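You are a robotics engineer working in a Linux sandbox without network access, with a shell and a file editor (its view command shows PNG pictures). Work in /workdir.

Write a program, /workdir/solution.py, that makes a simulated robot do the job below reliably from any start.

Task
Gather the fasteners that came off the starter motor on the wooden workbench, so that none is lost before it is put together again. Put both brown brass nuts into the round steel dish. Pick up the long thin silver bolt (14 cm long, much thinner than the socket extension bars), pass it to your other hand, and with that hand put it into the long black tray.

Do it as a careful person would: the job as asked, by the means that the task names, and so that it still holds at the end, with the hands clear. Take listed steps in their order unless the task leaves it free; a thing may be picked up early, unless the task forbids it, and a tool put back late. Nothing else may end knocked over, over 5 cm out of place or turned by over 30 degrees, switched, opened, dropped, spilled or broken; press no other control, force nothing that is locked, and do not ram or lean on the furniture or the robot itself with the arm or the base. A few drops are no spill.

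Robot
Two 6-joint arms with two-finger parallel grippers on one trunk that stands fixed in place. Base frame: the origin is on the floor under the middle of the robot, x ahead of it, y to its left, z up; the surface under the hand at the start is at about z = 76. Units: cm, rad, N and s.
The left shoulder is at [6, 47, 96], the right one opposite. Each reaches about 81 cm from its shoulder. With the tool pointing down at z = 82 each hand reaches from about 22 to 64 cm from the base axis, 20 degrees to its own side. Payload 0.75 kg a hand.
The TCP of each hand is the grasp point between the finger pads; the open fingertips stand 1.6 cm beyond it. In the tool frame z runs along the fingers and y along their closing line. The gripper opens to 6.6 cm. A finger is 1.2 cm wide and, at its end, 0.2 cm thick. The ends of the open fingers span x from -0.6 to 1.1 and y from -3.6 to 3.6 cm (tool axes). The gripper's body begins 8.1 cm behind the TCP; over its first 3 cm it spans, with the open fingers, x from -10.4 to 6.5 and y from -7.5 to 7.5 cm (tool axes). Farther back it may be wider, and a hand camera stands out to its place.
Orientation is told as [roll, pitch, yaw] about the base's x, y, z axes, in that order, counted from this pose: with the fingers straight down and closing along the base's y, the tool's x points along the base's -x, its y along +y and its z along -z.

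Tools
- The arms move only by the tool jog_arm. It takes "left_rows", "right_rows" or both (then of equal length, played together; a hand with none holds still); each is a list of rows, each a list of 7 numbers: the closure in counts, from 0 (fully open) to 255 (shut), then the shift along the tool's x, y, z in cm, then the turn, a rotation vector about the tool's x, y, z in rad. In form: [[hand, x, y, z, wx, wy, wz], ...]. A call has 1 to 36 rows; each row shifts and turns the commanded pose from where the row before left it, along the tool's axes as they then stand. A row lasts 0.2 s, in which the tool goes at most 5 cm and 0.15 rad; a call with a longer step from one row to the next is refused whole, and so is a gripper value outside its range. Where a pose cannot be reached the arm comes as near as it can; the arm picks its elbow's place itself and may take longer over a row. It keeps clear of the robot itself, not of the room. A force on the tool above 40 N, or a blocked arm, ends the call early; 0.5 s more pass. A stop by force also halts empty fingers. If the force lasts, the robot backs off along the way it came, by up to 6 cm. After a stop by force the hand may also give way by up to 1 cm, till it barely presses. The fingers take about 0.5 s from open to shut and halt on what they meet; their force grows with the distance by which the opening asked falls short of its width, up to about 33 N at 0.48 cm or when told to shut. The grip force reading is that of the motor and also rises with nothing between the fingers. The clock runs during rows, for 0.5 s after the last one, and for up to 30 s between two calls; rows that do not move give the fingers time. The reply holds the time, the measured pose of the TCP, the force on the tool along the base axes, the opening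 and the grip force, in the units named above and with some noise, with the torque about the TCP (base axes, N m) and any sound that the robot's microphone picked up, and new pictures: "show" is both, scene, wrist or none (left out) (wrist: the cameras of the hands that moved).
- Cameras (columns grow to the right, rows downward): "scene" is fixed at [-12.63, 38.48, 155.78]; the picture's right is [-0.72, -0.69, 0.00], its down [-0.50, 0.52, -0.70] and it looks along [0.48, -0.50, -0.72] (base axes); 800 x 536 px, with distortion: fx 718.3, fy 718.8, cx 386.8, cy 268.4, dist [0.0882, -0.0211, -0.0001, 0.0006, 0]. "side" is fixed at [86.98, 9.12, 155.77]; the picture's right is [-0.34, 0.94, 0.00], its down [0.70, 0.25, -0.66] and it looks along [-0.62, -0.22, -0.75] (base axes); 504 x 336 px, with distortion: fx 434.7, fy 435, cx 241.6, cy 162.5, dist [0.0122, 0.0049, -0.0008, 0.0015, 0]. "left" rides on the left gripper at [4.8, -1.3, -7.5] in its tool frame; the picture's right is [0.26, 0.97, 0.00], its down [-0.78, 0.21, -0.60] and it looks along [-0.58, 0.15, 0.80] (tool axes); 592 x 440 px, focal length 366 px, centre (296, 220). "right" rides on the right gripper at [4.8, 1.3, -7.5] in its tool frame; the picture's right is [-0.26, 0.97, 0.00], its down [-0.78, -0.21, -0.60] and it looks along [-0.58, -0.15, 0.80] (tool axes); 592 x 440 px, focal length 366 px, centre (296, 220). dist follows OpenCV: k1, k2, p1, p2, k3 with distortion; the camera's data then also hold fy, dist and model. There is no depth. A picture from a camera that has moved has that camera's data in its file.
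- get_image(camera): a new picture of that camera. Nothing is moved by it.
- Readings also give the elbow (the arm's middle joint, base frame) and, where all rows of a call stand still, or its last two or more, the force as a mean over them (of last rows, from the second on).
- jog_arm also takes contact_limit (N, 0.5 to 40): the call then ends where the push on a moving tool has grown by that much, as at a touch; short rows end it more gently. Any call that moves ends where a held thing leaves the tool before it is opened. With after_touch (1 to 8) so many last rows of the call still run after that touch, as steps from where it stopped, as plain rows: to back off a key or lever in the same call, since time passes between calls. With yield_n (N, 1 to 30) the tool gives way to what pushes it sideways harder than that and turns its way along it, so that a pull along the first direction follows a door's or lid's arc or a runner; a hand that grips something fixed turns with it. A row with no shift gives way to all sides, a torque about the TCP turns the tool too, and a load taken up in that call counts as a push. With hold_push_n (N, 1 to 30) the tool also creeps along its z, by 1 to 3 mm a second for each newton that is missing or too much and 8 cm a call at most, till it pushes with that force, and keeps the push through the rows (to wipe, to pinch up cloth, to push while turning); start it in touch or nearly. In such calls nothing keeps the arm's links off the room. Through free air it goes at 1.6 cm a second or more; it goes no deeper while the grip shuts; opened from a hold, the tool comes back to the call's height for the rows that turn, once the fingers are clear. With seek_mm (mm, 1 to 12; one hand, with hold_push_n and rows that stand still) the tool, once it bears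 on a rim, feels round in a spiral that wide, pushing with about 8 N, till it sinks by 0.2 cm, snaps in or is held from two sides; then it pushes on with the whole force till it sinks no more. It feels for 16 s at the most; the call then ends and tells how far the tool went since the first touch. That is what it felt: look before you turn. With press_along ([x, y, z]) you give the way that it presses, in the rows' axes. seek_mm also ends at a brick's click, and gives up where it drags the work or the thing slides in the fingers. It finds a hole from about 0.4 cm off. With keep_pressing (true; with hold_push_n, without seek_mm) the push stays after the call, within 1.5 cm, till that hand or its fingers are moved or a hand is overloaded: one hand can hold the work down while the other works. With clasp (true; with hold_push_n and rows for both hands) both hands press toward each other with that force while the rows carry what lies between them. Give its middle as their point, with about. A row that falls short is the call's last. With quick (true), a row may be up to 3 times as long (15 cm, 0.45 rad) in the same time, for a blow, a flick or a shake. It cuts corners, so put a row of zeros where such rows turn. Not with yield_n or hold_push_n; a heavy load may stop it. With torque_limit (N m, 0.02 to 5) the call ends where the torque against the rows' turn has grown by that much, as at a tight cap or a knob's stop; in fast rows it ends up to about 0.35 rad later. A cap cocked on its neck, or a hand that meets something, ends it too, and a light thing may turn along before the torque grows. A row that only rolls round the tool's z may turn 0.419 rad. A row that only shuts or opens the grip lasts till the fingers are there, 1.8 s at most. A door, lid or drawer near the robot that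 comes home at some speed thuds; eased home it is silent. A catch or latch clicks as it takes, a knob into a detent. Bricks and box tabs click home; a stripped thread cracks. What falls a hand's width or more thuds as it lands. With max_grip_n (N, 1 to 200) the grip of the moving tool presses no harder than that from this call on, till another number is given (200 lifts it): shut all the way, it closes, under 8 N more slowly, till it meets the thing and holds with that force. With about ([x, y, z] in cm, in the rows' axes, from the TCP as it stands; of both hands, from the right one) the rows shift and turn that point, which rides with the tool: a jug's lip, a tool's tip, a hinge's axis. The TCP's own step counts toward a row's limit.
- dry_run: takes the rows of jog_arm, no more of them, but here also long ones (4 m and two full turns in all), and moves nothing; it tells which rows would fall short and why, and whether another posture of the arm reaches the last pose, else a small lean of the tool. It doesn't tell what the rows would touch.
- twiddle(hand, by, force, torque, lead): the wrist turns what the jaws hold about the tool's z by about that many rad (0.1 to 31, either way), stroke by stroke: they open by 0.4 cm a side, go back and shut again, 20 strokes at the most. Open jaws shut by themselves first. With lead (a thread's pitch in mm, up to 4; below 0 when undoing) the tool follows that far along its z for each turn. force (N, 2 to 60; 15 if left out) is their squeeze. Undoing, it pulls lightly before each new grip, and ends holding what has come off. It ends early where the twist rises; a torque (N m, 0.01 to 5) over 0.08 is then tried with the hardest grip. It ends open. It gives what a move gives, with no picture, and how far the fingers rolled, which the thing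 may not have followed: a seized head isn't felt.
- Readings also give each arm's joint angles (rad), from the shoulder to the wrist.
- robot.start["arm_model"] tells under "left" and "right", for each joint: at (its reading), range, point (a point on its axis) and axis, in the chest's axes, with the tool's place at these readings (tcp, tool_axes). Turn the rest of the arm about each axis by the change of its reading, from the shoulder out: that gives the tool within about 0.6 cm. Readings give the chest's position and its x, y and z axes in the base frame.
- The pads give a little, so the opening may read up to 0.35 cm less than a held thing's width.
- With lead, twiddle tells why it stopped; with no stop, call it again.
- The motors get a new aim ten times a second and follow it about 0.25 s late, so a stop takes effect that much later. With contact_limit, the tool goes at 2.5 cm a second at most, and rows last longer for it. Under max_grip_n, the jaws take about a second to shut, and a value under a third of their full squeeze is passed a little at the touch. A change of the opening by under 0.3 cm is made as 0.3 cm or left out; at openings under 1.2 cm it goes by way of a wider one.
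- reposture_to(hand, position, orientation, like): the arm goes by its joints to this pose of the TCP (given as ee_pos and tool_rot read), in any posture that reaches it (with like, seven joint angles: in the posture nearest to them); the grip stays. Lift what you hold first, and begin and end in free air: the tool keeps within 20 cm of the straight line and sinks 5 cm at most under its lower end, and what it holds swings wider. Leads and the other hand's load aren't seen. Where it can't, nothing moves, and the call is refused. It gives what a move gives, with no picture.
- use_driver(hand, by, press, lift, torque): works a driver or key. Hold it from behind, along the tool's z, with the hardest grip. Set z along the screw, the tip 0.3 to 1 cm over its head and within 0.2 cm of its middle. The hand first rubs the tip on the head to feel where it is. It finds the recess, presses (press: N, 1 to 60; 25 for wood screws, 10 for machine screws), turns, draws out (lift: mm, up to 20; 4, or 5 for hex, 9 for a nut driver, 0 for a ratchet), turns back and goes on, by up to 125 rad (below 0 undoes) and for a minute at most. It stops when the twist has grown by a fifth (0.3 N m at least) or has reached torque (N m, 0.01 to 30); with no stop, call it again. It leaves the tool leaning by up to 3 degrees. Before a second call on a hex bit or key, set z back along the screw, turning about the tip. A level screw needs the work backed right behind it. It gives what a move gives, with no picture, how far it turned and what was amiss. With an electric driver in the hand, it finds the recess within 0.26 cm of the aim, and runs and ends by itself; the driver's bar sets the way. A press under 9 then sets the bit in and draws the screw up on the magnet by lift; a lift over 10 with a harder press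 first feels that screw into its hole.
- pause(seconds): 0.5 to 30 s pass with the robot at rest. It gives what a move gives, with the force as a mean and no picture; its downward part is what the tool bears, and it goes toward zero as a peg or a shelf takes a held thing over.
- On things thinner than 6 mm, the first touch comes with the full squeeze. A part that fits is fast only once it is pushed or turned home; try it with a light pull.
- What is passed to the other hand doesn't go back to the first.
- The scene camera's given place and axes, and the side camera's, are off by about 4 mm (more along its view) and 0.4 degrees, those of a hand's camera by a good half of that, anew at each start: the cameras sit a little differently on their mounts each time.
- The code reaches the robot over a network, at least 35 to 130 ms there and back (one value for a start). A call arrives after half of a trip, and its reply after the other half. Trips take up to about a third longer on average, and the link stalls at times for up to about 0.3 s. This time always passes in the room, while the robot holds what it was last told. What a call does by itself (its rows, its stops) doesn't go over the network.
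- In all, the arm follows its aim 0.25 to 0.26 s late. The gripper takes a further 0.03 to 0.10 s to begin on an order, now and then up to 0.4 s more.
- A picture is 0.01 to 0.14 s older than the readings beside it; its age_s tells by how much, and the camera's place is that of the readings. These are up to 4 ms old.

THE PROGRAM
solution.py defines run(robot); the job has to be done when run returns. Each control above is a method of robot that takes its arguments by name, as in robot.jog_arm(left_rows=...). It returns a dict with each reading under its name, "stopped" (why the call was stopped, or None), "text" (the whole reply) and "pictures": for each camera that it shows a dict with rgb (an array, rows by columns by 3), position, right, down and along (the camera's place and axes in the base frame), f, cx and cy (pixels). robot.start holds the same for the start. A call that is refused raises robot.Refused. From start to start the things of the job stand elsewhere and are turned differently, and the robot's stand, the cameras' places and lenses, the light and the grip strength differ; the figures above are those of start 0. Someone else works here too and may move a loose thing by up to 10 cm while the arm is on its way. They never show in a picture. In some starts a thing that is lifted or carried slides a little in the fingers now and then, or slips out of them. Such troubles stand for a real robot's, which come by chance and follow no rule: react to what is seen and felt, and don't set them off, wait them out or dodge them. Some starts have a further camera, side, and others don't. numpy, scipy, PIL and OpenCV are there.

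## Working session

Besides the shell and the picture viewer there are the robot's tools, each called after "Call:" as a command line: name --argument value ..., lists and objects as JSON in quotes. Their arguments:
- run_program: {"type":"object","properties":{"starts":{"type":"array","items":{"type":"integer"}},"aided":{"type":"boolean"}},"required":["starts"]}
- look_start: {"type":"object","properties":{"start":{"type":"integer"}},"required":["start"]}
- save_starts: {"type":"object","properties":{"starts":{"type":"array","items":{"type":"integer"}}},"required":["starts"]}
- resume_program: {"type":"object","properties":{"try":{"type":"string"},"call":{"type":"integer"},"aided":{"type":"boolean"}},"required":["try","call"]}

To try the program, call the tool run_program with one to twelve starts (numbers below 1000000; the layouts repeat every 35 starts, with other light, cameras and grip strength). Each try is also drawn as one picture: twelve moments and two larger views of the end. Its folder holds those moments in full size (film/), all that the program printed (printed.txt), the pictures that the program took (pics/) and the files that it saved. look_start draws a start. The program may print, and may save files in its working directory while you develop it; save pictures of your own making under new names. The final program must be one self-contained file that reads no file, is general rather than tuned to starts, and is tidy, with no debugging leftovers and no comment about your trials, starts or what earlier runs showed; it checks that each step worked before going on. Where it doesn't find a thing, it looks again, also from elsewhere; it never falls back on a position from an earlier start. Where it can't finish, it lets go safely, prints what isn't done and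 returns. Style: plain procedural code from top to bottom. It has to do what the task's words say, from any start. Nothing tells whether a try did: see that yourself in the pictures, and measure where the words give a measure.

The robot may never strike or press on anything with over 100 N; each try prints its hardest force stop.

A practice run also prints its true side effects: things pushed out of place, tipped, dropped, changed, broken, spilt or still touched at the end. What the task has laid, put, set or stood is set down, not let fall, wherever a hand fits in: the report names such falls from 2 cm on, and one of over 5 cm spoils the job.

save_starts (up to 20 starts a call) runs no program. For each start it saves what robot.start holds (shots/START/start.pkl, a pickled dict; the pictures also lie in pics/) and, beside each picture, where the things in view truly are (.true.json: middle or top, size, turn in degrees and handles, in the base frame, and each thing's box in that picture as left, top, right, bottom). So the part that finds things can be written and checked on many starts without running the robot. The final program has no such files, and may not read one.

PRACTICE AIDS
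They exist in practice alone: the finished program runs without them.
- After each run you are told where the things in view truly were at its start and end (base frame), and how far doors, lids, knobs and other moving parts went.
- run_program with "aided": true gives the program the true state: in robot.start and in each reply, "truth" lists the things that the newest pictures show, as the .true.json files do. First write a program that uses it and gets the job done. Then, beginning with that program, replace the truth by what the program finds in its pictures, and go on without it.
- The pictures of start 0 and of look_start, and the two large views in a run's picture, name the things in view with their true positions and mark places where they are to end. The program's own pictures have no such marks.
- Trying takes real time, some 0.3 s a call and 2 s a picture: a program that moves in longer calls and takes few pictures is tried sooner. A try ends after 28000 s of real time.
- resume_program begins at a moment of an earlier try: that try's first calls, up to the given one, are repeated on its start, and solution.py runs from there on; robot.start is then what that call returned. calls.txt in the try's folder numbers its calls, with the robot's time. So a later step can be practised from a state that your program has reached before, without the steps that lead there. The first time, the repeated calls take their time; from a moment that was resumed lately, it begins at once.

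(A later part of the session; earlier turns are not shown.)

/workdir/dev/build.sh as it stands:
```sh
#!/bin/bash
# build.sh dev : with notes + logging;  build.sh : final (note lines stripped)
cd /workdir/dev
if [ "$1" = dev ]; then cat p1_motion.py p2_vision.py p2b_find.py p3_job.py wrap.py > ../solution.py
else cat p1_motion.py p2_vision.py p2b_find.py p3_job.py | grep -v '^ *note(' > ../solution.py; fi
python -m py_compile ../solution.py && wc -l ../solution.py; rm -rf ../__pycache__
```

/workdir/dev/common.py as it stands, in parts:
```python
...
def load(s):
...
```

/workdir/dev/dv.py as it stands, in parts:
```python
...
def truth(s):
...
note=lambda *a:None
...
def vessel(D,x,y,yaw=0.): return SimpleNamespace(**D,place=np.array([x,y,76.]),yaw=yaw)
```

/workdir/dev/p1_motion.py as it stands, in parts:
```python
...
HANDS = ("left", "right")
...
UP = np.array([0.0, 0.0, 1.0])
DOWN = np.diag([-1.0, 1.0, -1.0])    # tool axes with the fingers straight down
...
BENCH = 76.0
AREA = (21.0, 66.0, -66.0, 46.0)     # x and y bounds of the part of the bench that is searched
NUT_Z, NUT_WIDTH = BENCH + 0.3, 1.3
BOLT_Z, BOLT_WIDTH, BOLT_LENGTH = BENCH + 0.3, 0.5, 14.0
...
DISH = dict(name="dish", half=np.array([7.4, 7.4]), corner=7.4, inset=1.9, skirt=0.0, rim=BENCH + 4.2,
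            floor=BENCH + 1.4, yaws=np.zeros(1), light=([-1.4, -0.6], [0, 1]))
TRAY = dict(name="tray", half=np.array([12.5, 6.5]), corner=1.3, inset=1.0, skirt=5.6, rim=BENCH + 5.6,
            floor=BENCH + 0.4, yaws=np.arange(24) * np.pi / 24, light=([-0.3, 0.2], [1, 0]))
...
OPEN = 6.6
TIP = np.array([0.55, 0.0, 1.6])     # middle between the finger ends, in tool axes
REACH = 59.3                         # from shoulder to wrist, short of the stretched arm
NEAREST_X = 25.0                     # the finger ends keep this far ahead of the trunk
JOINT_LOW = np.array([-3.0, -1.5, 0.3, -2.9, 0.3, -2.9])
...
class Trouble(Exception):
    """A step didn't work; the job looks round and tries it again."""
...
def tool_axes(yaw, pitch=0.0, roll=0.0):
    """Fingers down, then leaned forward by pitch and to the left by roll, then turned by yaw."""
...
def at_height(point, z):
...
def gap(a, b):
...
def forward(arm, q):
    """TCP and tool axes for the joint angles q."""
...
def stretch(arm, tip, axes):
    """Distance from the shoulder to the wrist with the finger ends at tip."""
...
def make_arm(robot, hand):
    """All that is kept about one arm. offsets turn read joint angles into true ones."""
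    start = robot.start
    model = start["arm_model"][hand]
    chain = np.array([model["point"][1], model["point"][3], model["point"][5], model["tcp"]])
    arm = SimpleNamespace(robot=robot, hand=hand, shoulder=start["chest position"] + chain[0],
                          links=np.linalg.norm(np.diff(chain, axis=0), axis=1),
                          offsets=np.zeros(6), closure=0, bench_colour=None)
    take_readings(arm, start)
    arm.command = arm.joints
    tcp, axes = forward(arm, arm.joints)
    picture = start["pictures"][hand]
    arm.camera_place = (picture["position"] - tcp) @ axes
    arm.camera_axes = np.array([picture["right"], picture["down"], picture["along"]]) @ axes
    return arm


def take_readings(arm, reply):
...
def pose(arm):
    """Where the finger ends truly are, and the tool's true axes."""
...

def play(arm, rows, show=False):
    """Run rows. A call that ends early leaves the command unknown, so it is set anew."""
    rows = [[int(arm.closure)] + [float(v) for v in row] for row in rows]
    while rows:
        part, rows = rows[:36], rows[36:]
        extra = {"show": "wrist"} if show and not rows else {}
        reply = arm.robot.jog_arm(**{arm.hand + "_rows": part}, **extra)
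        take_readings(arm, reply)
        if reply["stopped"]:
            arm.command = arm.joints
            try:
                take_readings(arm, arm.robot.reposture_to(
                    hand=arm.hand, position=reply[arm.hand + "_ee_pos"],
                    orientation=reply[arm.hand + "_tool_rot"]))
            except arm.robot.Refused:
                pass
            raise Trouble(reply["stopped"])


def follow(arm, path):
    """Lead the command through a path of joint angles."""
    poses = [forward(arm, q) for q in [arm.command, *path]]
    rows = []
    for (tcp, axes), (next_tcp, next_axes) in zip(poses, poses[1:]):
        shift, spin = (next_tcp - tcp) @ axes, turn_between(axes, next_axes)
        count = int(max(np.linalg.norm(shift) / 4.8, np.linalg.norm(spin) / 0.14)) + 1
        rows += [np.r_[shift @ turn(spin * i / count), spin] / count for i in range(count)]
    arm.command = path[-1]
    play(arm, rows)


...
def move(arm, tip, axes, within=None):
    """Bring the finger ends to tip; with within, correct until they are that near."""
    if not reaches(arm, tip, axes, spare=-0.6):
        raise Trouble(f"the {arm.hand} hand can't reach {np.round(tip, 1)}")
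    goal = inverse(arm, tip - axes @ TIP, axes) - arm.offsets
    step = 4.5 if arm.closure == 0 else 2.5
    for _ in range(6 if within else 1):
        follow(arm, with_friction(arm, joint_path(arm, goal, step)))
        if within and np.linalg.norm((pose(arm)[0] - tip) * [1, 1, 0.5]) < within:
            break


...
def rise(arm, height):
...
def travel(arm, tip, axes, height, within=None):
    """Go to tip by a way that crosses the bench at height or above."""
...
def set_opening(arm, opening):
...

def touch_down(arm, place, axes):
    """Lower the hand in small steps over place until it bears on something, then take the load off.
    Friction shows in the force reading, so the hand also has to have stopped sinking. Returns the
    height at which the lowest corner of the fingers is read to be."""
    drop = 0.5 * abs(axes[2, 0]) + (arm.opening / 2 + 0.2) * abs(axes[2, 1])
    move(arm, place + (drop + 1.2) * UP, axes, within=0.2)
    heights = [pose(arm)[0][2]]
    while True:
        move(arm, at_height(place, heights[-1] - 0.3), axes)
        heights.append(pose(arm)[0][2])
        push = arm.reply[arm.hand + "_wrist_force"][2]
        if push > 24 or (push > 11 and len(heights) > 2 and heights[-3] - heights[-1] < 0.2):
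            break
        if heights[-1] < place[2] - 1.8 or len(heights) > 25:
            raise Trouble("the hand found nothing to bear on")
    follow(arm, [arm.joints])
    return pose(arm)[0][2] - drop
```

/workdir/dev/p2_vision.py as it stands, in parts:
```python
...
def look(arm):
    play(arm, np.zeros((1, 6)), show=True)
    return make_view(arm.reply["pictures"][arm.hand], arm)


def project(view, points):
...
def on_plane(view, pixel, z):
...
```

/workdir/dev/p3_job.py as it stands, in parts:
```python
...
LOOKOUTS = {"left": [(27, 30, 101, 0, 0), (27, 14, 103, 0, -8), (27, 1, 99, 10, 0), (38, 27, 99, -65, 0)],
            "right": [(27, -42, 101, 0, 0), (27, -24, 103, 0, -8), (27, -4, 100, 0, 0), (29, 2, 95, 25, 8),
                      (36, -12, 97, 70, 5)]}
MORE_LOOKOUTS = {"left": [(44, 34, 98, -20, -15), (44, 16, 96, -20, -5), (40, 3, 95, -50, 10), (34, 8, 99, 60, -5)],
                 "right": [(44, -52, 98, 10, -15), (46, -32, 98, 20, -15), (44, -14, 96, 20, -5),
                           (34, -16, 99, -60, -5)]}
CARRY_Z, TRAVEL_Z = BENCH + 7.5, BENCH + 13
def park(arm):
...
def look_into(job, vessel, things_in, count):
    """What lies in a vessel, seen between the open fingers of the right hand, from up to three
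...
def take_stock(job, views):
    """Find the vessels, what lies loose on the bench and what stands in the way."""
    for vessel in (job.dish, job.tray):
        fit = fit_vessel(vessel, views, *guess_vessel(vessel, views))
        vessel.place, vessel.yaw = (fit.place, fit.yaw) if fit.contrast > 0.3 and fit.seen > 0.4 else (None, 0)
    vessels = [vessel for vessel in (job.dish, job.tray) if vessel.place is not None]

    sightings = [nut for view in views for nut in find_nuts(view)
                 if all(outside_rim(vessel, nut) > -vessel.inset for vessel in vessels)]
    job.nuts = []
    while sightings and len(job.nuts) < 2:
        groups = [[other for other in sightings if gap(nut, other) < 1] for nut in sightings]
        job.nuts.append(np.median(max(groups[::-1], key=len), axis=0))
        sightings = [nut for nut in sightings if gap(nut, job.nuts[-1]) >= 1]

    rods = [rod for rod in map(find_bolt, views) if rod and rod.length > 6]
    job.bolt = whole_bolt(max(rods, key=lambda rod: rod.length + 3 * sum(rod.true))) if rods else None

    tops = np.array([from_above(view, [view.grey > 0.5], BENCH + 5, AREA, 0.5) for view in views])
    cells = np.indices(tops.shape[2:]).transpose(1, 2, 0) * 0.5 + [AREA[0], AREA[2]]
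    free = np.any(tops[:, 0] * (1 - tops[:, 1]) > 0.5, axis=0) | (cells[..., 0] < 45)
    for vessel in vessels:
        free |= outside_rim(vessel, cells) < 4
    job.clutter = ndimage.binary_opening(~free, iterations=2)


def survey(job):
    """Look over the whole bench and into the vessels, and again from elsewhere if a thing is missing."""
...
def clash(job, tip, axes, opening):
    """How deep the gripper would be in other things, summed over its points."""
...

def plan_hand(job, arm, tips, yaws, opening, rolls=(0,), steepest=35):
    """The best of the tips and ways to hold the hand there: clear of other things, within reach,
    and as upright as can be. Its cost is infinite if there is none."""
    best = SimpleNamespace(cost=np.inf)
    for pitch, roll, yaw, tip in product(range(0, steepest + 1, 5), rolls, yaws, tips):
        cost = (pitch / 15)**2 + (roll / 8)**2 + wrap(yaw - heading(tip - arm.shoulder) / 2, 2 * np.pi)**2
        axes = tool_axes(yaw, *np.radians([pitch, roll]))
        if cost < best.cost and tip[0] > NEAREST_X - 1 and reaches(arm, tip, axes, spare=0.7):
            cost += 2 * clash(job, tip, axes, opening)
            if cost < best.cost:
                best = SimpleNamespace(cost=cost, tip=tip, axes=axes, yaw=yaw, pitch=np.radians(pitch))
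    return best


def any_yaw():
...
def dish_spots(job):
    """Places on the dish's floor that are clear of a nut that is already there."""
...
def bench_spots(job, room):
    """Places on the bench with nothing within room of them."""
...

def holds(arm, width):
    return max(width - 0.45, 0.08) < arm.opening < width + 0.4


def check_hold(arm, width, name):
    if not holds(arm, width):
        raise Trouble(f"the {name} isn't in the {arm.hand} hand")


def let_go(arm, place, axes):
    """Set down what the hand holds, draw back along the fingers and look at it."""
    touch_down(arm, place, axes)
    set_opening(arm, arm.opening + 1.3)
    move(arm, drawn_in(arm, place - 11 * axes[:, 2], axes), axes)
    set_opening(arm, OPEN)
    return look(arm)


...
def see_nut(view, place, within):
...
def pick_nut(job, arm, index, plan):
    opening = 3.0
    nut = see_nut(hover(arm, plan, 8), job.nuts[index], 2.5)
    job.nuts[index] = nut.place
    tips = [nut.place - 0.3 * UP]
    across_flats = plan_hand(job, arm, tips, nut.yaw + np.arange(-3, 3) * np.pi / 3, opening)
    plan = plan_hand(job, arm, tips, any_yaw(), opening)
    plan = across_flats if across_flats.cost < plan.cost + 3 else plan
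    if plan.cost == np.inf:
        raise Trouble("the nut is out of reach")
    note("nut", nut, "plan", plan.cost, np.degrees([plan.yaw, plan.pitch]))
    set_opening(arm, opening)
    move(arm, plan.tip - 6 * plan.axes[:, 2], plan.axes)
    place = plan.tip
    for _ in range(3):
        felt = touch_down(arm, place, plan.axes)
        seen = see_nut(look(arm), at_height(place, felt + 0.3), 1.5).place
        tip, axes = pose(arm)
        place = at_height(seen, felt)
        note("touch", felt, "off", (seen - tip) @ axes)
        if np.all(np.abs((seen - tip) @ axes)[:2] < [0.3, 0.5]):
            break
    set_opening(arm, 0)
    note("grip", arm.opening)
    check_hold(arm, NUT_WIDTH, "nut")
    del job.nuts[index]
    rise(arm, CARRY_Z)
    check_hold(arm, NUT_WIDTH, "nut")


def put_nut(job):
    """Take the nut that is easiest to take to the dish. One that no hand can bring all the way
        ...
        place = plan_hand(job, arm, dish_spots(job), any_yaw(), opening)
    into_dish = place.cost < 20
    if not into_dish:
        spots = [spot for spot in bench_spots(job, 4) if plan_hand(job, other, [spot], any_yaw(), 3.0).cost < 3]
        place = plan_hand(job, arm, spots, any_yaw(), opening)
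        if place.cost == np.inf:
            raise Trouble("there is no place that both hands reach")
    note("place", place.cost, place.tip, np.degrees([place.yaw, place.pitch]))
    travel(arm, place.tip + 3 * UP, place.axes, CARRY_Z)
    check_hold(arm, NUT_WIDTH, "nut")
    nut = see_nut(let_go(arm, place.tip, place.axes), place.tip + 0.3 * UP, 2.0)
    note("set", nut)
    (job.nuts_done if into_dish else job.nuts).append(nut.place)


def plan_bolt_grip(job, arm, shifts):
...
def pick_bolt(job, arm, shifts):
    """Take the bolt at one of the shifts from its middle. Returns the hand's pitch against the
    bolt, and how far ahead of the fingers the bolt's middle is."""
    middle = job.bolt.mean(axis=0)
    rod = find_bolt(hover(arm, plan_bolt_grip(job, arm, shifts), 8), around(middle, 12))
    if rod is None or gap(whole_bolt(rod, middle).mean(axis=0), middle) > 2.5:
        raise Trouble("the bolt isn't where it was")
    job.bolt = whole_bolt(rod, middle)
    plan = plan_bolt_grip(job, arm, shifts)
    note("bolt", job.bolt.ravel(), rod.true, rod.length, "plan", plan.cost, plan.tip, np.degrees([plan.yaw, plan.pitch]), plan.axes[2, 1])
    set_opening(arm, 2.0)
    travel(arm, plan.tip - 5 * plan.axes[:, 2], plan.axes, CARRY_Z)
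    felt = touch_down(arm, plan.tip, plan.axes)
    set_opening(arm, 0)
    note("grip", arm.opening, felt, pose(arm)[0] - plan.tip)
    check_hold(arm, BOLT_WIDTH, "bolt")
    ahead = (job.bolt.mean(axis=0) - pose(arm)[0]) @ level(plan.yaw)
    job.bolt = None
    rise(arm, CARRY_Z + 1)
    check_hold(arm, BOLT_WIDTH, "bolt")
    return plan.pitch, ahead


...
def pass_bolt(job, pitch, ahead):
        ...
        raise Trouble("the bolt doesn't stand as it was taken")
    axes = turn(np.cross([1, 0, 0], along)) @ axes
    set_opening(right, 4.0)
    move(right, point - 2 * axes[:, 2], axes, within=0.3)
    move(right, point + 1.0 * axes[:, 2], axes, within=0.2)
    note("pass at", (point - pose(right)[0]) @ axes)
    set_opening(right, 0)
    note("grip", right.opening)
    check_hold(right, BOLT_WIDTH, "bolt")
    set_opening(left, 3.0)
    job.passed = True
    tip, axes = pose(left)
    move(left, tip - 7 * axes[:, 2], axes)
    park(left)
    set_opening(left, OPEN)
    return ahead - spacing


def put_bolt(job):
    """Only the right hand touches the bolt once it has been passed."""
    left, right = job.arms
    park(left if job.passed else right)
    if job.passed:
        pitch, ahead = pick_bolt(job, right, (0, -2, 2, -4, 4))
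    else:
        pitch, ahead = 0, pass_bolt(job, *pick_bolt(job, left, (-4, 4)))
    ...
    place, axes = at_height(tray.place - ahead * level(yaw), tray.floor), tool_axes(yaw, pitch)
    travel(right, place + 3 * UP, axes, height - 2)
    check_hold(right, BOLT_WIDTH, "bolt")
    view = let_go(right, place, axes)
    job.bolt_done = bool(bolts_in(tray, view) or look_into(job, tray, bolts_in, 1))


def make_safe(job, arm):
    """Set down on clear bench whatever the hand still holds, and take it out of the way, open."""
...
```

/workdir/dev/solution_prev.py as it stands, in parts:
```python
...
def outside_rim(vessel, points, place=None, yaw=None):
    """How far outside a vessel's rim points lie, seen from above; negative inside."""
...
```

```bash
cd /workdir && python - <<'E'
p='dev/p1_motion.py'; s=open(p).read()
def rep(a,b,cnt=1):
    global s
    assert s.count(a)>=1,a
    s=s.replace(a,b)
rep('''REACH = 59.3                         # from shoulder to wrist, short of the stretched arm
''','''REACH = 58.7                         # from shoulder to wrist, short of the stretched arm
EASY_REACH = 53.0                    # beyond it, the joints' friction tells more and more at the hand
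''')
rep('''    """All that is kept about one arm. offsets turn read joint angles into true ones."""''',
'''    """All that is kept about one arm. offsets turn read joint angles into true ones; command is
    the joint angles that the arm was last told, or None where they aren't known."""''')
rep('''offsets=np.zeros(6), closure=0, bench_colour=None)
    take_readings(arm, start)
    arm.command = arm.joints
''','''offsets=np.zeros(6), command=None, closure=0, bench_colour=None)
    take_readings(arm, start)
''')
a=s.index('def play('); b=s.index('def follow(')
s=s[:a]+'''def play(arm, rows, **options):
    rows = [[int(arm.closure)] + [float(value) for value in row] for row in rows]
    for first in range(0, len(rows), 36):
        take_readings(arm, arm.robot.jog_arm(**{arm.hand + "_rows": rows[first:first + 36]}, **options))
        if arm.reply["stopped"]:
            arm.command = None
            raise Trouble(arm.reply["stopped"])


def renew_command(arm):
    """Tell the arm to be where it is."""
    try:
        take_readings(arm, arm.robot.reposture_to(
            hand=arm.hand, position=arm.reply[arm.hand + "_ee_pos"],
            orientation=arm.reply[arm.hand + "_tool_rot"], like=arm.reply[arm.hand + "_joint angles"]))
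    except arm.robot.Refused as refusal:
        print("Going on from the measured pose:", refusal)


'''+s[b:]
rep('''    step = 4.5 if arm.closure == 0 else 2.5
''','''    step = 4.5 if arm.closure == 0 else 2.5
    if arm.command is None:
        arm.command = arm.joints
        renew_command(arm)
''')
a=s.index('def touch_down(')
s=s[:a]+'''def touch_down(arm, place, axes):
    """Lower the hand over place until it rests lightly on something. Returns the height at which
    the lowest corner of the fingers is then read to be."""
    drop = 0.5 * abs(axes[2, 0]) + (arm.opening / 2 + 0.2) * abs(axes[2, 1])
    move(arm, place + (drop + 4) * UP, axes)
    for _ in range(3):
        move(arm, at_height(place, pose(arm)[0][2] - 0.6), axes)
    note("above", pose(arm)[0] - place)
    arm.command, felt = None, np.inf
    down = (-UP @ forward(arm, arm.joints)[1]).tolist()
    for count in (10, 4, 4, 4, 4, 4):
        play(arm, np.zeros((count, 6)), hold_push_n=2, press_along=down)
        before, felt = felt, pose(arm)[0][2] - drop
        if before - felt < 0.08:
            break
    note("down", pose(arm)[0] - place, felt - place[2], arm.reply[arm.hand + "_wrist_force"])
    if before - felt >= 0.08 or abs(felt - place[2]) > 1.7:
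        raise Trouble("the hand didn't come down on what was expected")
    return felt
'''
open(p,'w').write(s)

p='dev/p2_vision.py'; s=open(p).read()
rep('show=True','show="wrist"')
open(p,'w').write(s)

p='dev/p3_job.py'; s=open(p).read()
rep('''                 if all(outside_rim(vessel, nut) > -vessel.inset for vessel in vessels)]''',
'''                 if all(outside_rim(vessel, on_plane(view, project(view, nut), vessel.rim)) > 0 for vessel in vessels)]''')
rep('''            cost += 2 * clash(job, tip, axes, opening)''','''            cost += (max(stretch(arm, tip, axes) - EASY_REACH, 0) / 2)**2 + 2 * clash(job, tip, axes, opening)''')
rep('steepest=35','steepest=40')
rep('''def let_go(arm, place, axes):
    """Set down what the hand holds, draw back along the fingers and look at it."""
    touch_down(arm, place, axes)
''','''def let_go(arm, place, axes, height):
    """Carry what the hand holds to place, set it down, draw back along the fingers and look at it."""
    travel(arm, place + 4.5 * UP, axes, height)
    touch_down(arm, place, axes)
''')
rep('''    move(arm, plan.tip - 6 * plan.axes[:, 2], plan.axes)
    place = plan.tip
''','''    travel(arm, plan.tip + 5 * UP, plan.axes, CARRY_Z)
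    place = plan.tip
''')
rep('''    travel(arm, place.tip + 3 * UP, place.axes, CARRY_Z)
    check_hold(arm, NUT_WIDTH, "nut")
    nut = see_nut(let_go(arm, place.tip, place.axes), place.tip + 0.3 * UP, 2.0)''','''    nut = see_nut(let_go(arm, place.tip, place.axes, CARRY_Z), place.tip + 0.3 * UP, 2.0)''')
rep('''    travel(arm, plan.tip - 5 * plan.axes[:, 2], plan.axes, CARRY_Z)
    felt = touch_down(arm, plan.tip, plan.axes)
''','''    travel(arm, plan.tip + 5 * UP, plan.axes, CARRY_Z)
    touch_down(arm, plan.tip, plan.axes)
''')
rep('''note("grip", arm.opening, felt, pose(arm)[0] - plan.tip)''','''note("grip", arm.opening, pose(arm)[0] - plan.tip)''')
rep('''    check_hold(right, BOLT_WIDTH, "bolt")
    set_opening(left, 3.0)
    job.passed = True
    tip, axes = pose(left)
    move(left, tip - 7 * axes[:, 2], axes)
    park(left)
    set_opening(left, OPEN)
    return ahead - spacing
''','''    check_hold(right, BOLT_WIDTH, "bolt")
    finish_pass(job)
    return ahead - spacing


def finish_pass(job):
    left = job.arms[0]
    job.passed = True
    set_opening(left, 3.0)
    tip, axes = pose(left)
    move(left, tip - 7 * axes[:, 2], axes)
    park(left)
    set_opening(left, OPEN)
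''')
rep('''    travel(right, place + 3 * UP, axes, height - 2)
    check_hold(right, BOLT_WIDTH, "bolt")
    view = let_go(right, place, axes)
''','''    view = let_go(right, place, axes, height - 2)
''')
a=s.index('def make_safe(')
s=s[:a]+'''def is_loaded(arm):
    return arm.closure == 255 and arm.opening > 0.08


def empty_hand(job, arm):
    """Set down on clear bench whatever the hand still holds, and take it out of the way, open."""
    if is_loaded(arm):
        rise(arm, CARRY_Z + 1)
        here, axes = pose(arm)
        spots = sorted(bench_spots(job, 4 if arm.opening > 0.8 else 9), key=lambda spot: gap(spot, here))
        plans = (plan_hand(job, arm, [spot], [0], 2.0, steepest=0) for spot in spots)
        plan = next((plan for plan in plans if plan.cost < 3), SimpleNamespace(tip=at_height(here, BENCH), axes=axes))
        let_go(arm, plan.tip, plan.axes, CARRY_Z + 1)
    rise(arm, TRAVEL_Z)
    set_opening(arm, OPEN)
    park(arm)


def empty_hands(job):
    for arm in job.arms:
        play(arm, np.zeros((2, 6)))
    if all(map(is_loaded, job.arms)):
        finish_pass(job)
    for arm in sorted(job.arms, key=is_loaded):
        empty_hand(job, arm)


def work(job):
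    """Do what the survey has left to do, and look that the nuts are still in the dish."""
    for _ in range(4):
        if job.nuts and len(job.nuts_done) < 2 and job.dish.place is not None:
            put_nut(job)
    if job.bolt is not None and job.tray.place is not None:
        put_bolt(job)
    park(job.arms[0])
    if job.dish.place is not None:
        job.nuts_done = look_into(job, job.dish, nuts_in, 2)


def is_done(job):
    return len(job.nuts_done) >= 2 and job.bolt_done


def run(robot):
    job = SimpleNamespace(arms=[make_arm(robot, hand) for hand in HANDS], calibrated=False, passed=False,
                          dish=SimpleNamespace(**DISH, place=None, yaw=0.0),
                          tray=SimpleNamespace(**TRAY, place=None, yaw=0.0),
                          nuts=[], nuts_done=[], bolt=None, bolt_done=False)
    for attempt in range(7):
        try:
            if attempt:
                empty_hands(job)
            survey(job)
            if not is_done(job):
                work(job)
            if is_done(job):
                break
        except (Trouble, robot.Refused) as trouble:
            print("Starting over:", trouble)
            note("TROUBLE", trouble)
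    for _ in range(3):
        try:
            empty_hands(job)
            break
        except (Trouble, robot.Refused) as trouble:
            print("While clearing the hands:", trouble)
    if len(job.nuts_done) < 2:
        print(f"Not done: only {len(job.nuts_done)} of the 2 nuts seen in the dish.")
    if not job.bolt_done:
        print("Not done: the bolt wasn't seen in the tray.")
    if is_done(job):
        print("Done: both nuts are in the dish and the bolt is in the tray.")
'''
open(p,'w').write(s)
E
cat > dev/t4.py <<'E'
exec(open('/workdir/dev/dv.py').read())
log,cal=pickle.load(open('/workdir/runs/010_start24/log.pkl','rb'))
A=[make_arm(SimpleNamespace(start=log[0][2]),h) for h in HANDS]
for s in range(35):
    T=truth(s)
    job=SimpleNamespace(arms=A,dish=vessel(DISH,*T.dish[:2]),tray=vessel(TRAY,*T.tray[:2],np.radians(T.trayyaw)),nuts=T.nuts,nuts_done=[],bolt=T.bolt+np.outer([-7,7],[1,0,0]))
    cells=np.indices((90,224)).transpose(1,2,0)*0.5+[AREA[0],AREA[2]]
    job.clutter=(cells[...,0]>T.bolt[0]+15)&(abs(cells[...,1]-T.bolt[1]-6)<9)
    f=lambda a,p:f'{p.cost:4.1f}/{np.degrees(p.pitch):2.0f}/{stretch(a,p.tip,p.axes):2.0f}' if p.cost<np.inf else '    -     '
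    o=f'{s:2d}'
    for a in A:
        o+=' '+a.hand[0]+' '+' '.join(f(a,plan_hand(job,a,[n-0.3*UP],any_yaw(),3.0)) for n in job.nuts)+' D '+f(a,plan_hand(job,a,dish_spots(job),any_yaw(),2.6))
    try: o+=' B '+f(A[0],plan_bolt_grip(job,A[0],(-4,4)))
    except Trouble: o+=' B -'
    print(o,'T',round(stretch(A[1],T.tray,DOWN)))
for a in A:
    for L in (LOOKOUTS,MORE_LOOKOUTS): print([round(stretch(a,np.array(t[:3],float),tool_axes(*np.radians(t[3:])))) for t in L[a.hand]])
E
python dev/t4.py
```

```text
 0 l  0.0/ 0/45  0.1/ 5/48 D  0.4/10/53 r  7.6/30/57     -      D  0.0/ 0/53 B  0.3/ 5/53 T 37
 1 l  0.0/ 0/43  0.2/ 5/53 D  5.6/30/55 r 11.5/40/57  9.0/40/55 D  0.0/ 0/47 B  0.2/ 0/53 T 33
 2 l  0.0/ 0/47  0.4/10/52 D  3.8/20/55 r     -          -      D  0.0/ 0/52 B  0.2/ 0/53 T 36
 3 l  0.0/ 0/46  0.1/ 5/47 D  0.5/10/53 r  2.5/20/54     -      D  2.6/20/54 B  0.1/ 0/51 T 39
 4 l  1.8/20/53  0.0/ 0/51 D  5.4/30/55 r 10.5/40/57  2.4/20/54 D  0.0/ 0/41 B  1.4/ 5/53 T 27
 5 l  0.4/10/44  0.0/ 0/42 D  0.6/10/54 r     -          -      D  1.0/15/53 B  0.1/ 0/51 T 34
 6 l  0.0/ 0/45  0.4/10/46 D  0.0/ 0/52 r     -          -      D  0.1/ 5/53 B  0.1/ 0/51 T 42
 7 l  0.0/ 0/46  4.6/30/54 D  0.9/10/54 r  1.1/15/53  2.5/20/55 D  0.0/ 0/50 B  1.5/15/54 T 36
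 8 l  0.0/ 0/35  0.5/10/49 D  0.6/10/54 r     -          -      D  1.8/15/55 B  0.1/ 0/51 T 39
 9 l  1.0/15/51  0.2/ 5/53 D  3.0/20/55 r     -       9.2/40/56 D  0.0/ 0/49 B  0.2/ 0/53 T 39
10 l  0.5/10/50  0.1/ 5/44 D  1.2/15/54 r     -          -      D  0.7/10/54 B  0.1/ 0/51 T 41
11 l  0.0/ 0/41  1.0/15/49 D  0.3/ 5/54 r     -          -      D  1.0/10/54 B  0.1/ 0/51 T 39
12 l  0.0/ 0/43  0.5/10/53 D 47.9/40/57 r     -          -      D  0.0/ 0/44 B  0.2/ 0/53 T 36
13 l  0.6/10/53  0.4/10/51 D  4.8/30/54 r     -          -      D  0.0/ 0/40 B  0.2/ 0/53 T 32
14 l  0.8/ 0/47  0.2/ 5/48 D  4.8/30/55 r  5.9/30/56     -      D  0.5/10/53 B  0.1/ 0/51 T 34
15 l  3.3/25/54  2.0/20/54 D     -      r  0.0/ 0/45  1.9/20/53 D  0.0/ 0/51 B  4.3/20/55 T 31
16 l  0.0/ 0/45  0.4/10/52 D  2.8/20/54 r 11.4/40/57     -      D  0.0/ 0/51 B  0.2/ 0/53 T 40
17 l  0.0/ 0/44  0.1/ 5/52 D 11.1/35/56 r  8.0/40/55     -      D  0.0/ 0/52 B  1.4/ 5/53 T 36
18 l  0.4/10/50  0.4/10/52 D  0.1/ 5/53 r     -          -      D  0.0/ 0/49 B  0.2/ 0/49 T 43
19 l  0.1/ 5/44  1.0/15/49 D  0.0/ 0/52 r     -          -      D  0.0/ 0/52 B  0.1/ 0/51 T 38
20 l  0.0/ 0/45  0.5/10/46 D  0.2/ 5/53 r  2.5/20/54     -      D  1.6/15/54 B  0.1/ 0/51 T 43
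21 l  0.0/ 0/48  0.0/ 0/51 D 11.0/35/56 r  5.3/30/55  9.4/40/56 D  0.0/ 0/51 B  1.4/ 5/53 T 31
22 l  0.0/ 0/48  0.2/ 5/48 D  2.4/20/54 r  1.9/20/54     -      D  0.5/10/53 B  0.1/ 0/51 T 42
23 l  0.0/ 0/47  0.1/ 5/52 D  3.3/20/55 r     -      11.0/40/57 D  0.0/ 0/50 B  0.2/ 0/53 T 32
24 l  0.5/10/53  0.0/ 0/46 D  4.9/30/55 r     -          -      D  1.6/15/54 B  0.2/ 0/52 T 45
25 l  0.0/ 0/52  0.1/ 5/51 D  4.5/30/54 r  0.8/10/54     -      D  0.0/ 0/45 B  1.4/ 5/53 T 36
26 l  0.0/ 0/47  3.4/25/54 D 48.4/40/58 r  7.0/35/55  1.7/15/55 D  0.0/ 0/40 B  4.3/20/55 T 30
27 l  0.0/ 0/36  0.4/10/51 D  1.1/15/53 r     -          -      D  0.0/ 0/53 B  0.2/ 0/49 T 37
28 l  0.0/ 0/48  0.0/ 0/47 D  3.7/20/55 r  0.5/10/53     -      D  0.0/ 0/47 B  0.2/ 0/53 T 33
29 l  0.0/ 0/50  0.5/10/53 D  6.9/30/56 r  3.9/25/55     -      D  0.0/ 0/46 B  1.4/ 5/53 T 36
30 l  0.5/10/48  0.1/ 5/47 D  0.0/ 0/53 r     -          -      D  0.7/10/54 B  0.1/ 0/51 T 43
31 l  0.0/ 0/42  0.5/10/50 D  0.0/ 0/53 r     -          -      D  0.2/ 5/54 B  0.1/ 0/51 T 43
32 l  0.0/ 0/41  0.0/ 0/40 D  0.1/ 5/52 r     -          -      D  0.5/10/54 B  0.1/ 0/51 T 41
33 l  0.0/ 0/46  0.4/10/50 D  4.6/30/54 r  8.5/40/55     -      D  0.1/ 5/53 B  0.2/ 0/53 T 40
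34 l  0.0/ 0/41  0.5/10/53 D  0.2/ 5/54 r 12.8/40/56     -      D  1.0/10/54 B  0.1/ 0/51 T 41
[38, 50, 56, 45]
[52, 56, 56, 53]
[35, 44, 54, 56, 50]
[50, 54, 57, 48]
```

```bash
cd /workdir && python - <<'E'
p='dev/p3_job.py'; s=open(p).read()
def rep(a,b,cnt=1):
    global s
    assert s.count(a)>=1,a
    s=s.replace(a,b)
rep('''    travel(arm, place + 4.5 * UP, axes, height)
''','''    travel(arm, place + 4.5 * UP, axes, height)
    if not is_loaded(arm):
        raise Trouble(f"the {arm.hand} hand has lost what it held")
''')
rep('''def is_loaded(arm):
    return arm.closure == 255 and arm.opening > 0.08


''','')
rep('''def holds(arm, width):
    return max(width - 0.45, 0.08) < arm.opening < width + 0.4


def check_hold(arm, width, name):
    if not holds(arm, width):
''','''def is_loaded(arm):
    return arm.closure == 255 and arm.opening > 0.08


def check_hold(arm, width, name):
    if not (is_loaded(arm) and abs(arm.opening - width) < 0.45):
''')
rep('''def work(job):
    """Do what the survey has left to do, and look that the nuts are still in the dish."""''','''def work(job, in_any_order):
    """Do what the survey has left to do, and look that the nuts are still in the dish."""''')
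rep('''    if job.bolt is not None and job.tray.place is not None:
        put_bolt''','''    if job.bolt is not None and job.tray.place is not None and (len(job.nuts_done) >= 2 or in_any_order):
        put_bolt''')
rep("work(job)\n            if is_done","work(job, in_any_order=attempt > 4)\n            if is_done")
open(p,'w').write(s)
E
dev/build.sh dev
```

```text
1140 ../solution.py
```

Call:
run_program --starts '[7,15,52,96]'

```text
start 7: the program ran to its end; ended at 286 s after 195 calls; force stops 0; side effects: none; picture: runs/012_start7/film.png
truly, at the start (base frame, cm): terminal nut middle [27.6, 6.9, 76.3], turned -103.0 degrees; steel parts dish middle [35.3, -5.6, 78.1], turned 89.0 degrees; terminal nut middle [47.4, -2.0, 76.3], turned 159.0 degrees; 5 mm through bolt middle [40.0, 4.0, 76.3], turned -90.0 degrees; black tray top [39.7, -37.1, 76.4], turned -150.0 degrees; parts tray middle [39.7, -37.1, 78.8], turned -150.0 degrees; left case latch middle [55.8, -26.7, 76.5], turned to 0.0 degrees (shut -90.0, open 0.0); pinion middle [58.2, 13.9, 81.4], turned to 0.0 degrees (shut 0.0, open 360.0); swivel adapter middle [62.0, -25.6, 78.0], turned -180.0 degrees; swivel block middle [62.0, -26.5, 78.0], turned to -0.0 degrees (shut -40.0, open 40.0); swivel adapter's drive middle [62.0, -27.5, 78.0], turned to 0.0 degrees (shut -40.0, open 40.0); tee bar head middle [64.5, -30.4, 77.9], slid to -0.0 (shut -4.9, open 4.9); sliding tee bar middle [64.8, -30.4, 78.0], turned -180.0 degrees; starter motor middle [67.7, 7.6, 79.6], turned -117.0 degrees; right case latch middle [55.8, -46.0, 76.5], turned to 0.0 degrees (shut -90.0, open 0.0); long extension bar middle [66.8, -31.8, 78.0], turned 0.0 degrees
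truly, at the end (base frame, cm): terminal nut middle [33.8, -3.1, 77.7], turned -105.0 degrees; steel parts dish middle [35.3, -5.6, 78.1], turned 89.0 degrees; terminal nut middle [32.4, -5.9, 77.7], turned 150.0 degrees; 5 mm through bolt middle [39.4, -37.3, 76.7], turned 118.0 degrees; black tray top [39.6, -37.1, 76.4], turned -150.0 degrees; parts tray middle [39.6, -37.1, 78.8], turned -150.0 degrees; right case latch middle [55.8, -46.0, 76.5], turned to 0.0 degrees (shut -90.0, open 0.0); left case latch middle [55.8, -26.7, 76.5], turned to 0.0 degrees (shut -90.0, open 0.0); swivel adapter's drive middle [62.0, -27.5, 78.0], turned to 0.0 degrees (shut -40.0, open 40.0)
truly, parts that move: left case latch turns from -90 (shut) to 0 (open) degrees: 0 at the start, 0 to 0 on the way, 0 at the end; pinion turns from 0 (shut) to 360 (open) degrees: 0 at the start, 0 to 0 on the way, 0 at the end; swivel block turns from -40 (shut) to 40 (open) degrees: -0 at the start, -0 to -0 on the way, -0 at the end; swivel adapter's drive turns from -40 (shut) to 40 (open) degrees: 0 at the start, 0 to 0 on the way, 0 at the end; tee bar head slides from -49 (shut) to 49 (open) mm: -0 at the start, -0 to -0 on the way, -0 at the end; right case latch turns from -90 (shut) to 0 (open) degrees: 0 at the start, 0 to 0 on the way, 0 at the end; ratchet reversing lever turns from -25 (shut) to 0 (open) degrees: -25 at the start, -25 to -25 on the way, -25 at the end
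Starting over: the bolt isn't in the left hand
Done: both nuts are in the dish and the bolt is in the tray.

start 15: the program ran to its end; ended at 276 s after 197 calls; force stops 0; side effects: none; picture: runs/012_start15/film.png
truly, at the start (base frame, cm): terminal nut middle [31.6, -10.1, 76.3], turned -21.0 degrees; steel parts dish middle [44.5, -16.7, 78.1], turned 174.0 degrees; terminal nut middle [43.7, -0.1, 76.3], turned 151.0 degrees; 5 mm through bolt middle [40.0, -6.0, 76.3], turned -90.0 degrees; black tray top [36.0, -49.2, 76.4], turned -41.0 degrees; pinion middle [58.2, 3.9, 81.4], turned to 0.0 degrees (shut 0.0, open 360.0); parts tray middle [36.0, -49.2, 78.8], turned -41.0 degrees; starter motor middle [67.7, -2.4, 79.6], turned -117.0 degrees; left case latch middle [55.8, -36.7, 76.5], turned to 0.0 degrees (shut -90.0, open 0.0); black hex key middle [68.9, -14.3, 76.2], turned 2.0 degrees; swivel adapter's drive middle [62.0, -37.5, 78.0], turned to 0.0 degrees (shut -40.0, open 40.0); swivel block middle [62.0, -36.5, 78.0], turned to -0.0 degrees (shut -40.0, open 40.0); swivel adapter middle [62.0, -35.6, 78.0], turned -180.0 degrees; right case latch middle [55.8, -56.0, 76.5], turned to 0.0 degrees (shut -90.0, open 0.0)
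truly, at the end (base frame, cm): terminal nut middle [46.9, -18.6, 77.7], turned -45.0 degrees; steel parts dish middle [44.5, -16.7, 78.1], turned 174.0 degrees; terminal nut middle [43.2, -19.7, 77.7], turned 135.0 degrees; 5 mm through bolt middle [35.5, -49.4, 76.7], turned 49.0 degrees; black tray top [35.8, -49.4, 76.4], turned -41.0 degrees; parts tray middle [35.8, -49.4, 78.8], turned -41.0 degrees; left case latch middle [55.8, -36.7, 76.5], turned to 0.0 degrees (shut -90.0, open 0.0); right case latch middle [55.8, -56.0, 76.5], turned to 0.0 degrees (shut -90.0, open 0.0); swivel adapter's drive middle [62.0, -37.5, 78.0], turned to 0.0 degrees (shut -40.0, open 40.0); swivel block middle [62.0, -36.5, 78.0], turned to -0.0 degrees (shut -40.0, open 40.0); swivel adapter middle [62.0, -35.6, 78.0], turned -180.0 degrees; tee bar head middle [64.5, -40.4, 77.9], slid to -0.0 (shut -4.9, open 4.9); sliding tee bar middle [64.8, -40.4, 78.0], turned 180.0 degrees
truly, parts that move: pinion turns from 0 (shut) to 360 (open) degrees: 0 at the start, 0 to 0 on the way, 0 at the end; left case latch turns from -90 (shut) to 0 (open) degrees: 0 at the start, 0 to 0 on the way, 0 at the end; swivel adapter's drive turns from -40 (shut) to 40 (open) degrees: 0 at the start, 0 to 0 on the way, 0 at the end; swivel block turns from -40 (shut) to 40 (open) degrees: -0 at the start, -0 to -0 on the way, -0 at the end; right case latch turns from -90 (shut) to 0 (open) degrees: 0 at the start, 0 to 0 on the way, 0 at the end; tee bar head slides from -49 (shut) to 49 (open) mm: -0 at the start, -0 to -0 on the way, -0 at the end
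Starting over: the bolt isn't where it was
Done: both nuts are in the dish and the bolt is in the tray.

start 52: the program ran to its end; ended at 533 s after 388 calls; force stops 5, the hardest at 40 N; side effects: none; picture: runs/012_start52/film.png
truly, at the start (base frame, cm): terminal nut middle [35.3, 14.3, 76.3], turned -84.0 degrees; steel parts dish middle [43.2, -12.3, 78.1], turned -102.0 degrees; terminal nut middle [46.0, 12.0, 76.3], turned -4.0 degrees; 5 mm through bolt middle [40.0, -1.0, 76.3], turned -90.0 degrees; black tray top [40.1, -39.2, 76.4], turned 175.0 degrees; pinion middle [58.2, 8.9, 81.4], turned to 0.0 degrees (shut 0.0, open 360.0); starter motor middle [67.7, 2.6, 79.6], turned -117.0 degrees; parts tray middle [40.1, -39.2, 78.8], turned 175.0 degrees; left case latch middle [55.8, -31.7, 76.5], turned to 0.0 degrees (shut -90.0, open 0.0)
truly, at the end (base frame, cm): terminal nut middle [45.6, -14.6, 77.7], turned -107.0 degrees; steel parts dish middle [43.1, -12.2, 78.1], turned -103.0 degrees; terminal nut middle [42.7, -11.4, 77.7], turned -60.0 degrees; 5 mm through bolt middle [38.7, -39.8, 76.7], turned 84.0 degrees; black tray top [40.2, -39.1, 76.4], turned 175.0 degrees; parts tray middle [40.2, -39.1, 78.8], turned 175.0 degrees; right case latch middle [55.8, -51.0, 76.5], turned to 0.0 degrees (shut -90.0, open 0.0); left case latch middle [55.8, -31.7, 76.5], turned to 0.0 degrees (shut -90.0, open 0.0); swivel adapter's drive middle [62.0, -32.5, 78.0], turned to 0.0 degrees (shut -40.0, open 40.0); swivel block middle [62.0, -31.5, 78.0], turned to -0.0 degrees (shut -40.0, open 40.0); swivel adapter middle [62.0, -30.6, 78.0], turned -180.0 degrees
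truly, parts that move: pinion turns from 0 (shut) to 360 (open) degrees: 0 at the start, 0 to 0 on the way, 0 at the end; left case latch turns from -90 (shut) to 0 (open) degrees: 0 at the start, 0 to 0 on the way, 0 at the end; right case latch turns from -90 (shut) to 0 (open) degrees: 0 at the start, 0 to 0 on the way, 0 at the end; swivel adapter's drive turns from -40 (shut) to 40 (open) degrees: 0 at the start, 0 to 0 on the way, 0 at the end; swivel block turns from -40 (shut) to 40 (open) degrees: -0 at the start, -0 to -0 on the way, -0 at the end; tee bar head slides from -49 (shut) to 49 (open) mm: -0 at the start, -0 to -0 on the way, -0 at the end
Starting over: stopped in row 1 (right hand): the force on the tool passed its limit at 40 N (the readings are from after the stop); the commanded pose is now the measured one
Starting over: stopped in row 1 (right hand): the force on the tool passed its limit at 40 N (the readings are from after the stop); the commanded pose is now the measured one
Starting over: stopped in row 1 (right hand): the force on the tool passed its limit at 40 N (the readings are from after the stop); the commanded pose is now the measured one
Starting over: stopped in row 1 (left hand): the force on the tool passed its limit at 40 N (the readings are from after the stop); the commanded pose is now the measured one
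Starting over: stopped in row 1 (left hand): the force on the tool passed its limit at 40 N (the readings are from after the stop); the commanded pose is now the measured one
Done: both nuts are in the dish and the bolt is in the tray.

start 96: the program ran to its end; ended at 351 s after 248 calls; force stops 0; side effects: none; picture: runs/012_start96/film.png
truly, at the start (base frame, cm): terminal nut middle [37.5, 12.3, 76.3], turned -71.0 degrees; steel parts dish middle [34.2, -20.7, 78.1], turned 169.0 degrees; terminal nut middle [45.3, -2.2, 76.3], turned 171.0 degrees; 5 mm through bolt middle [40.0, -6.0, 76.3], turned -90.0 degrees; black tray top [35.6, -46.1, 76.4], turned -62.0 degrees; pinion middle [58.2, 3.9, 81.4], turned to 0.0 degrees (shut 0.0, open 360.0); starter motor middle [67.7, -2.4, 79.6], turned -117.0 degrees; parts tray middle [35.6, -46.1, 78.8], turned -62.0 degrees; left case latch middle [55.8, -36.7, 76.5], turned to 0.0 degrees (shut -90.0, open 0.0); swivel adapter middle [62.0, -35.6, 78.0], turned -180.0 degrees; swivel block middle [62.0, -36.5, 78.0], turned to -0.0 degrees (shut -40.0, open 40.0); swivel adapter's drive middle [62.0, -37.5, 78.0], turned to 0.0 degrees (shut -40.0, open 40.0)
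truly, at the end (base frame, cm): terminal nut middle [32.7, -23.4, 77.7], turned -106.0 degrees; steel parts dish middle [34.2, -20.7, 78.1], turned 169.0 degrees; terminal nut middle [36.5, -22.4, 77.7], turned 134.0 degrees; 5 mm through bolt middle [34.3, -46.7, 76.7], turned -153.0 degrees; black tray top [35.8, -45.9, 76.4], turned -62.0 degrees; parts tray middle [35.8, -45.9, 78.8], turned -62.0 degrees; left case latch middle [55.8, -36.7, 76.5], turned to 0.0 degrees (shut -90.0, open 0.0); right case latch middle [55.8, -56.0, 76.5], turned to 0.0 degrees (shut -90.0, open 0.0); swivel adapter's drive middle [62.0, -37.5, 78.0], turned to 0.0 degrees (shut -40.0, open 40.0); swivel block middle [62.0, -36.5, 78.0], turned to -0.0 degrees (shut -40.0, open 40.0); swivel adapter middle [62.0, -35.6, 78.0], turned -180.0 degrees; tee bar head middle [64.5, -40.4, 77.9], slid to -0.0 (shut -4.9, open 4.9); sliding tee bar middle [64.8, -40.4, 78.0], turned 180.0 degrees
truly, parts that move: pinion turns from 0 (shut) to 360 (open) degrees: 0 at the start, 0 to 0 on the way, 0 at the end; left case latch turns from -90 (shut) to 0 (open) degrees: 0 at the start, 0 to 0 on the way, 0 at the end; swivel block turns from -40 (shut) to 40 (open) degrees: -0 at the start, -0 to -0 on the way, -0 at the end; swivel adapter's drive turns from -40 (shut) to 40 (open) degrees: 0 at the start, 0 to 0 on the way, 0 at the end; right case latch turns from -90 (shut) to 0 (open) degrees: 0 at the start, 0 to 0 on the way, 0 at the end; tee bar head slides from -49 (shut) to 49 (open) mm: -0 at the start, -0 to -0 on the way, -0 at the end
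Starting over: stopped in row 5 (left hand): the held thing left the tool; the commanded pose is now the measured one
Starting over: the bolt isn't in the left hand
Done: both nuts are in the dish and the bolt is in the tray.
```

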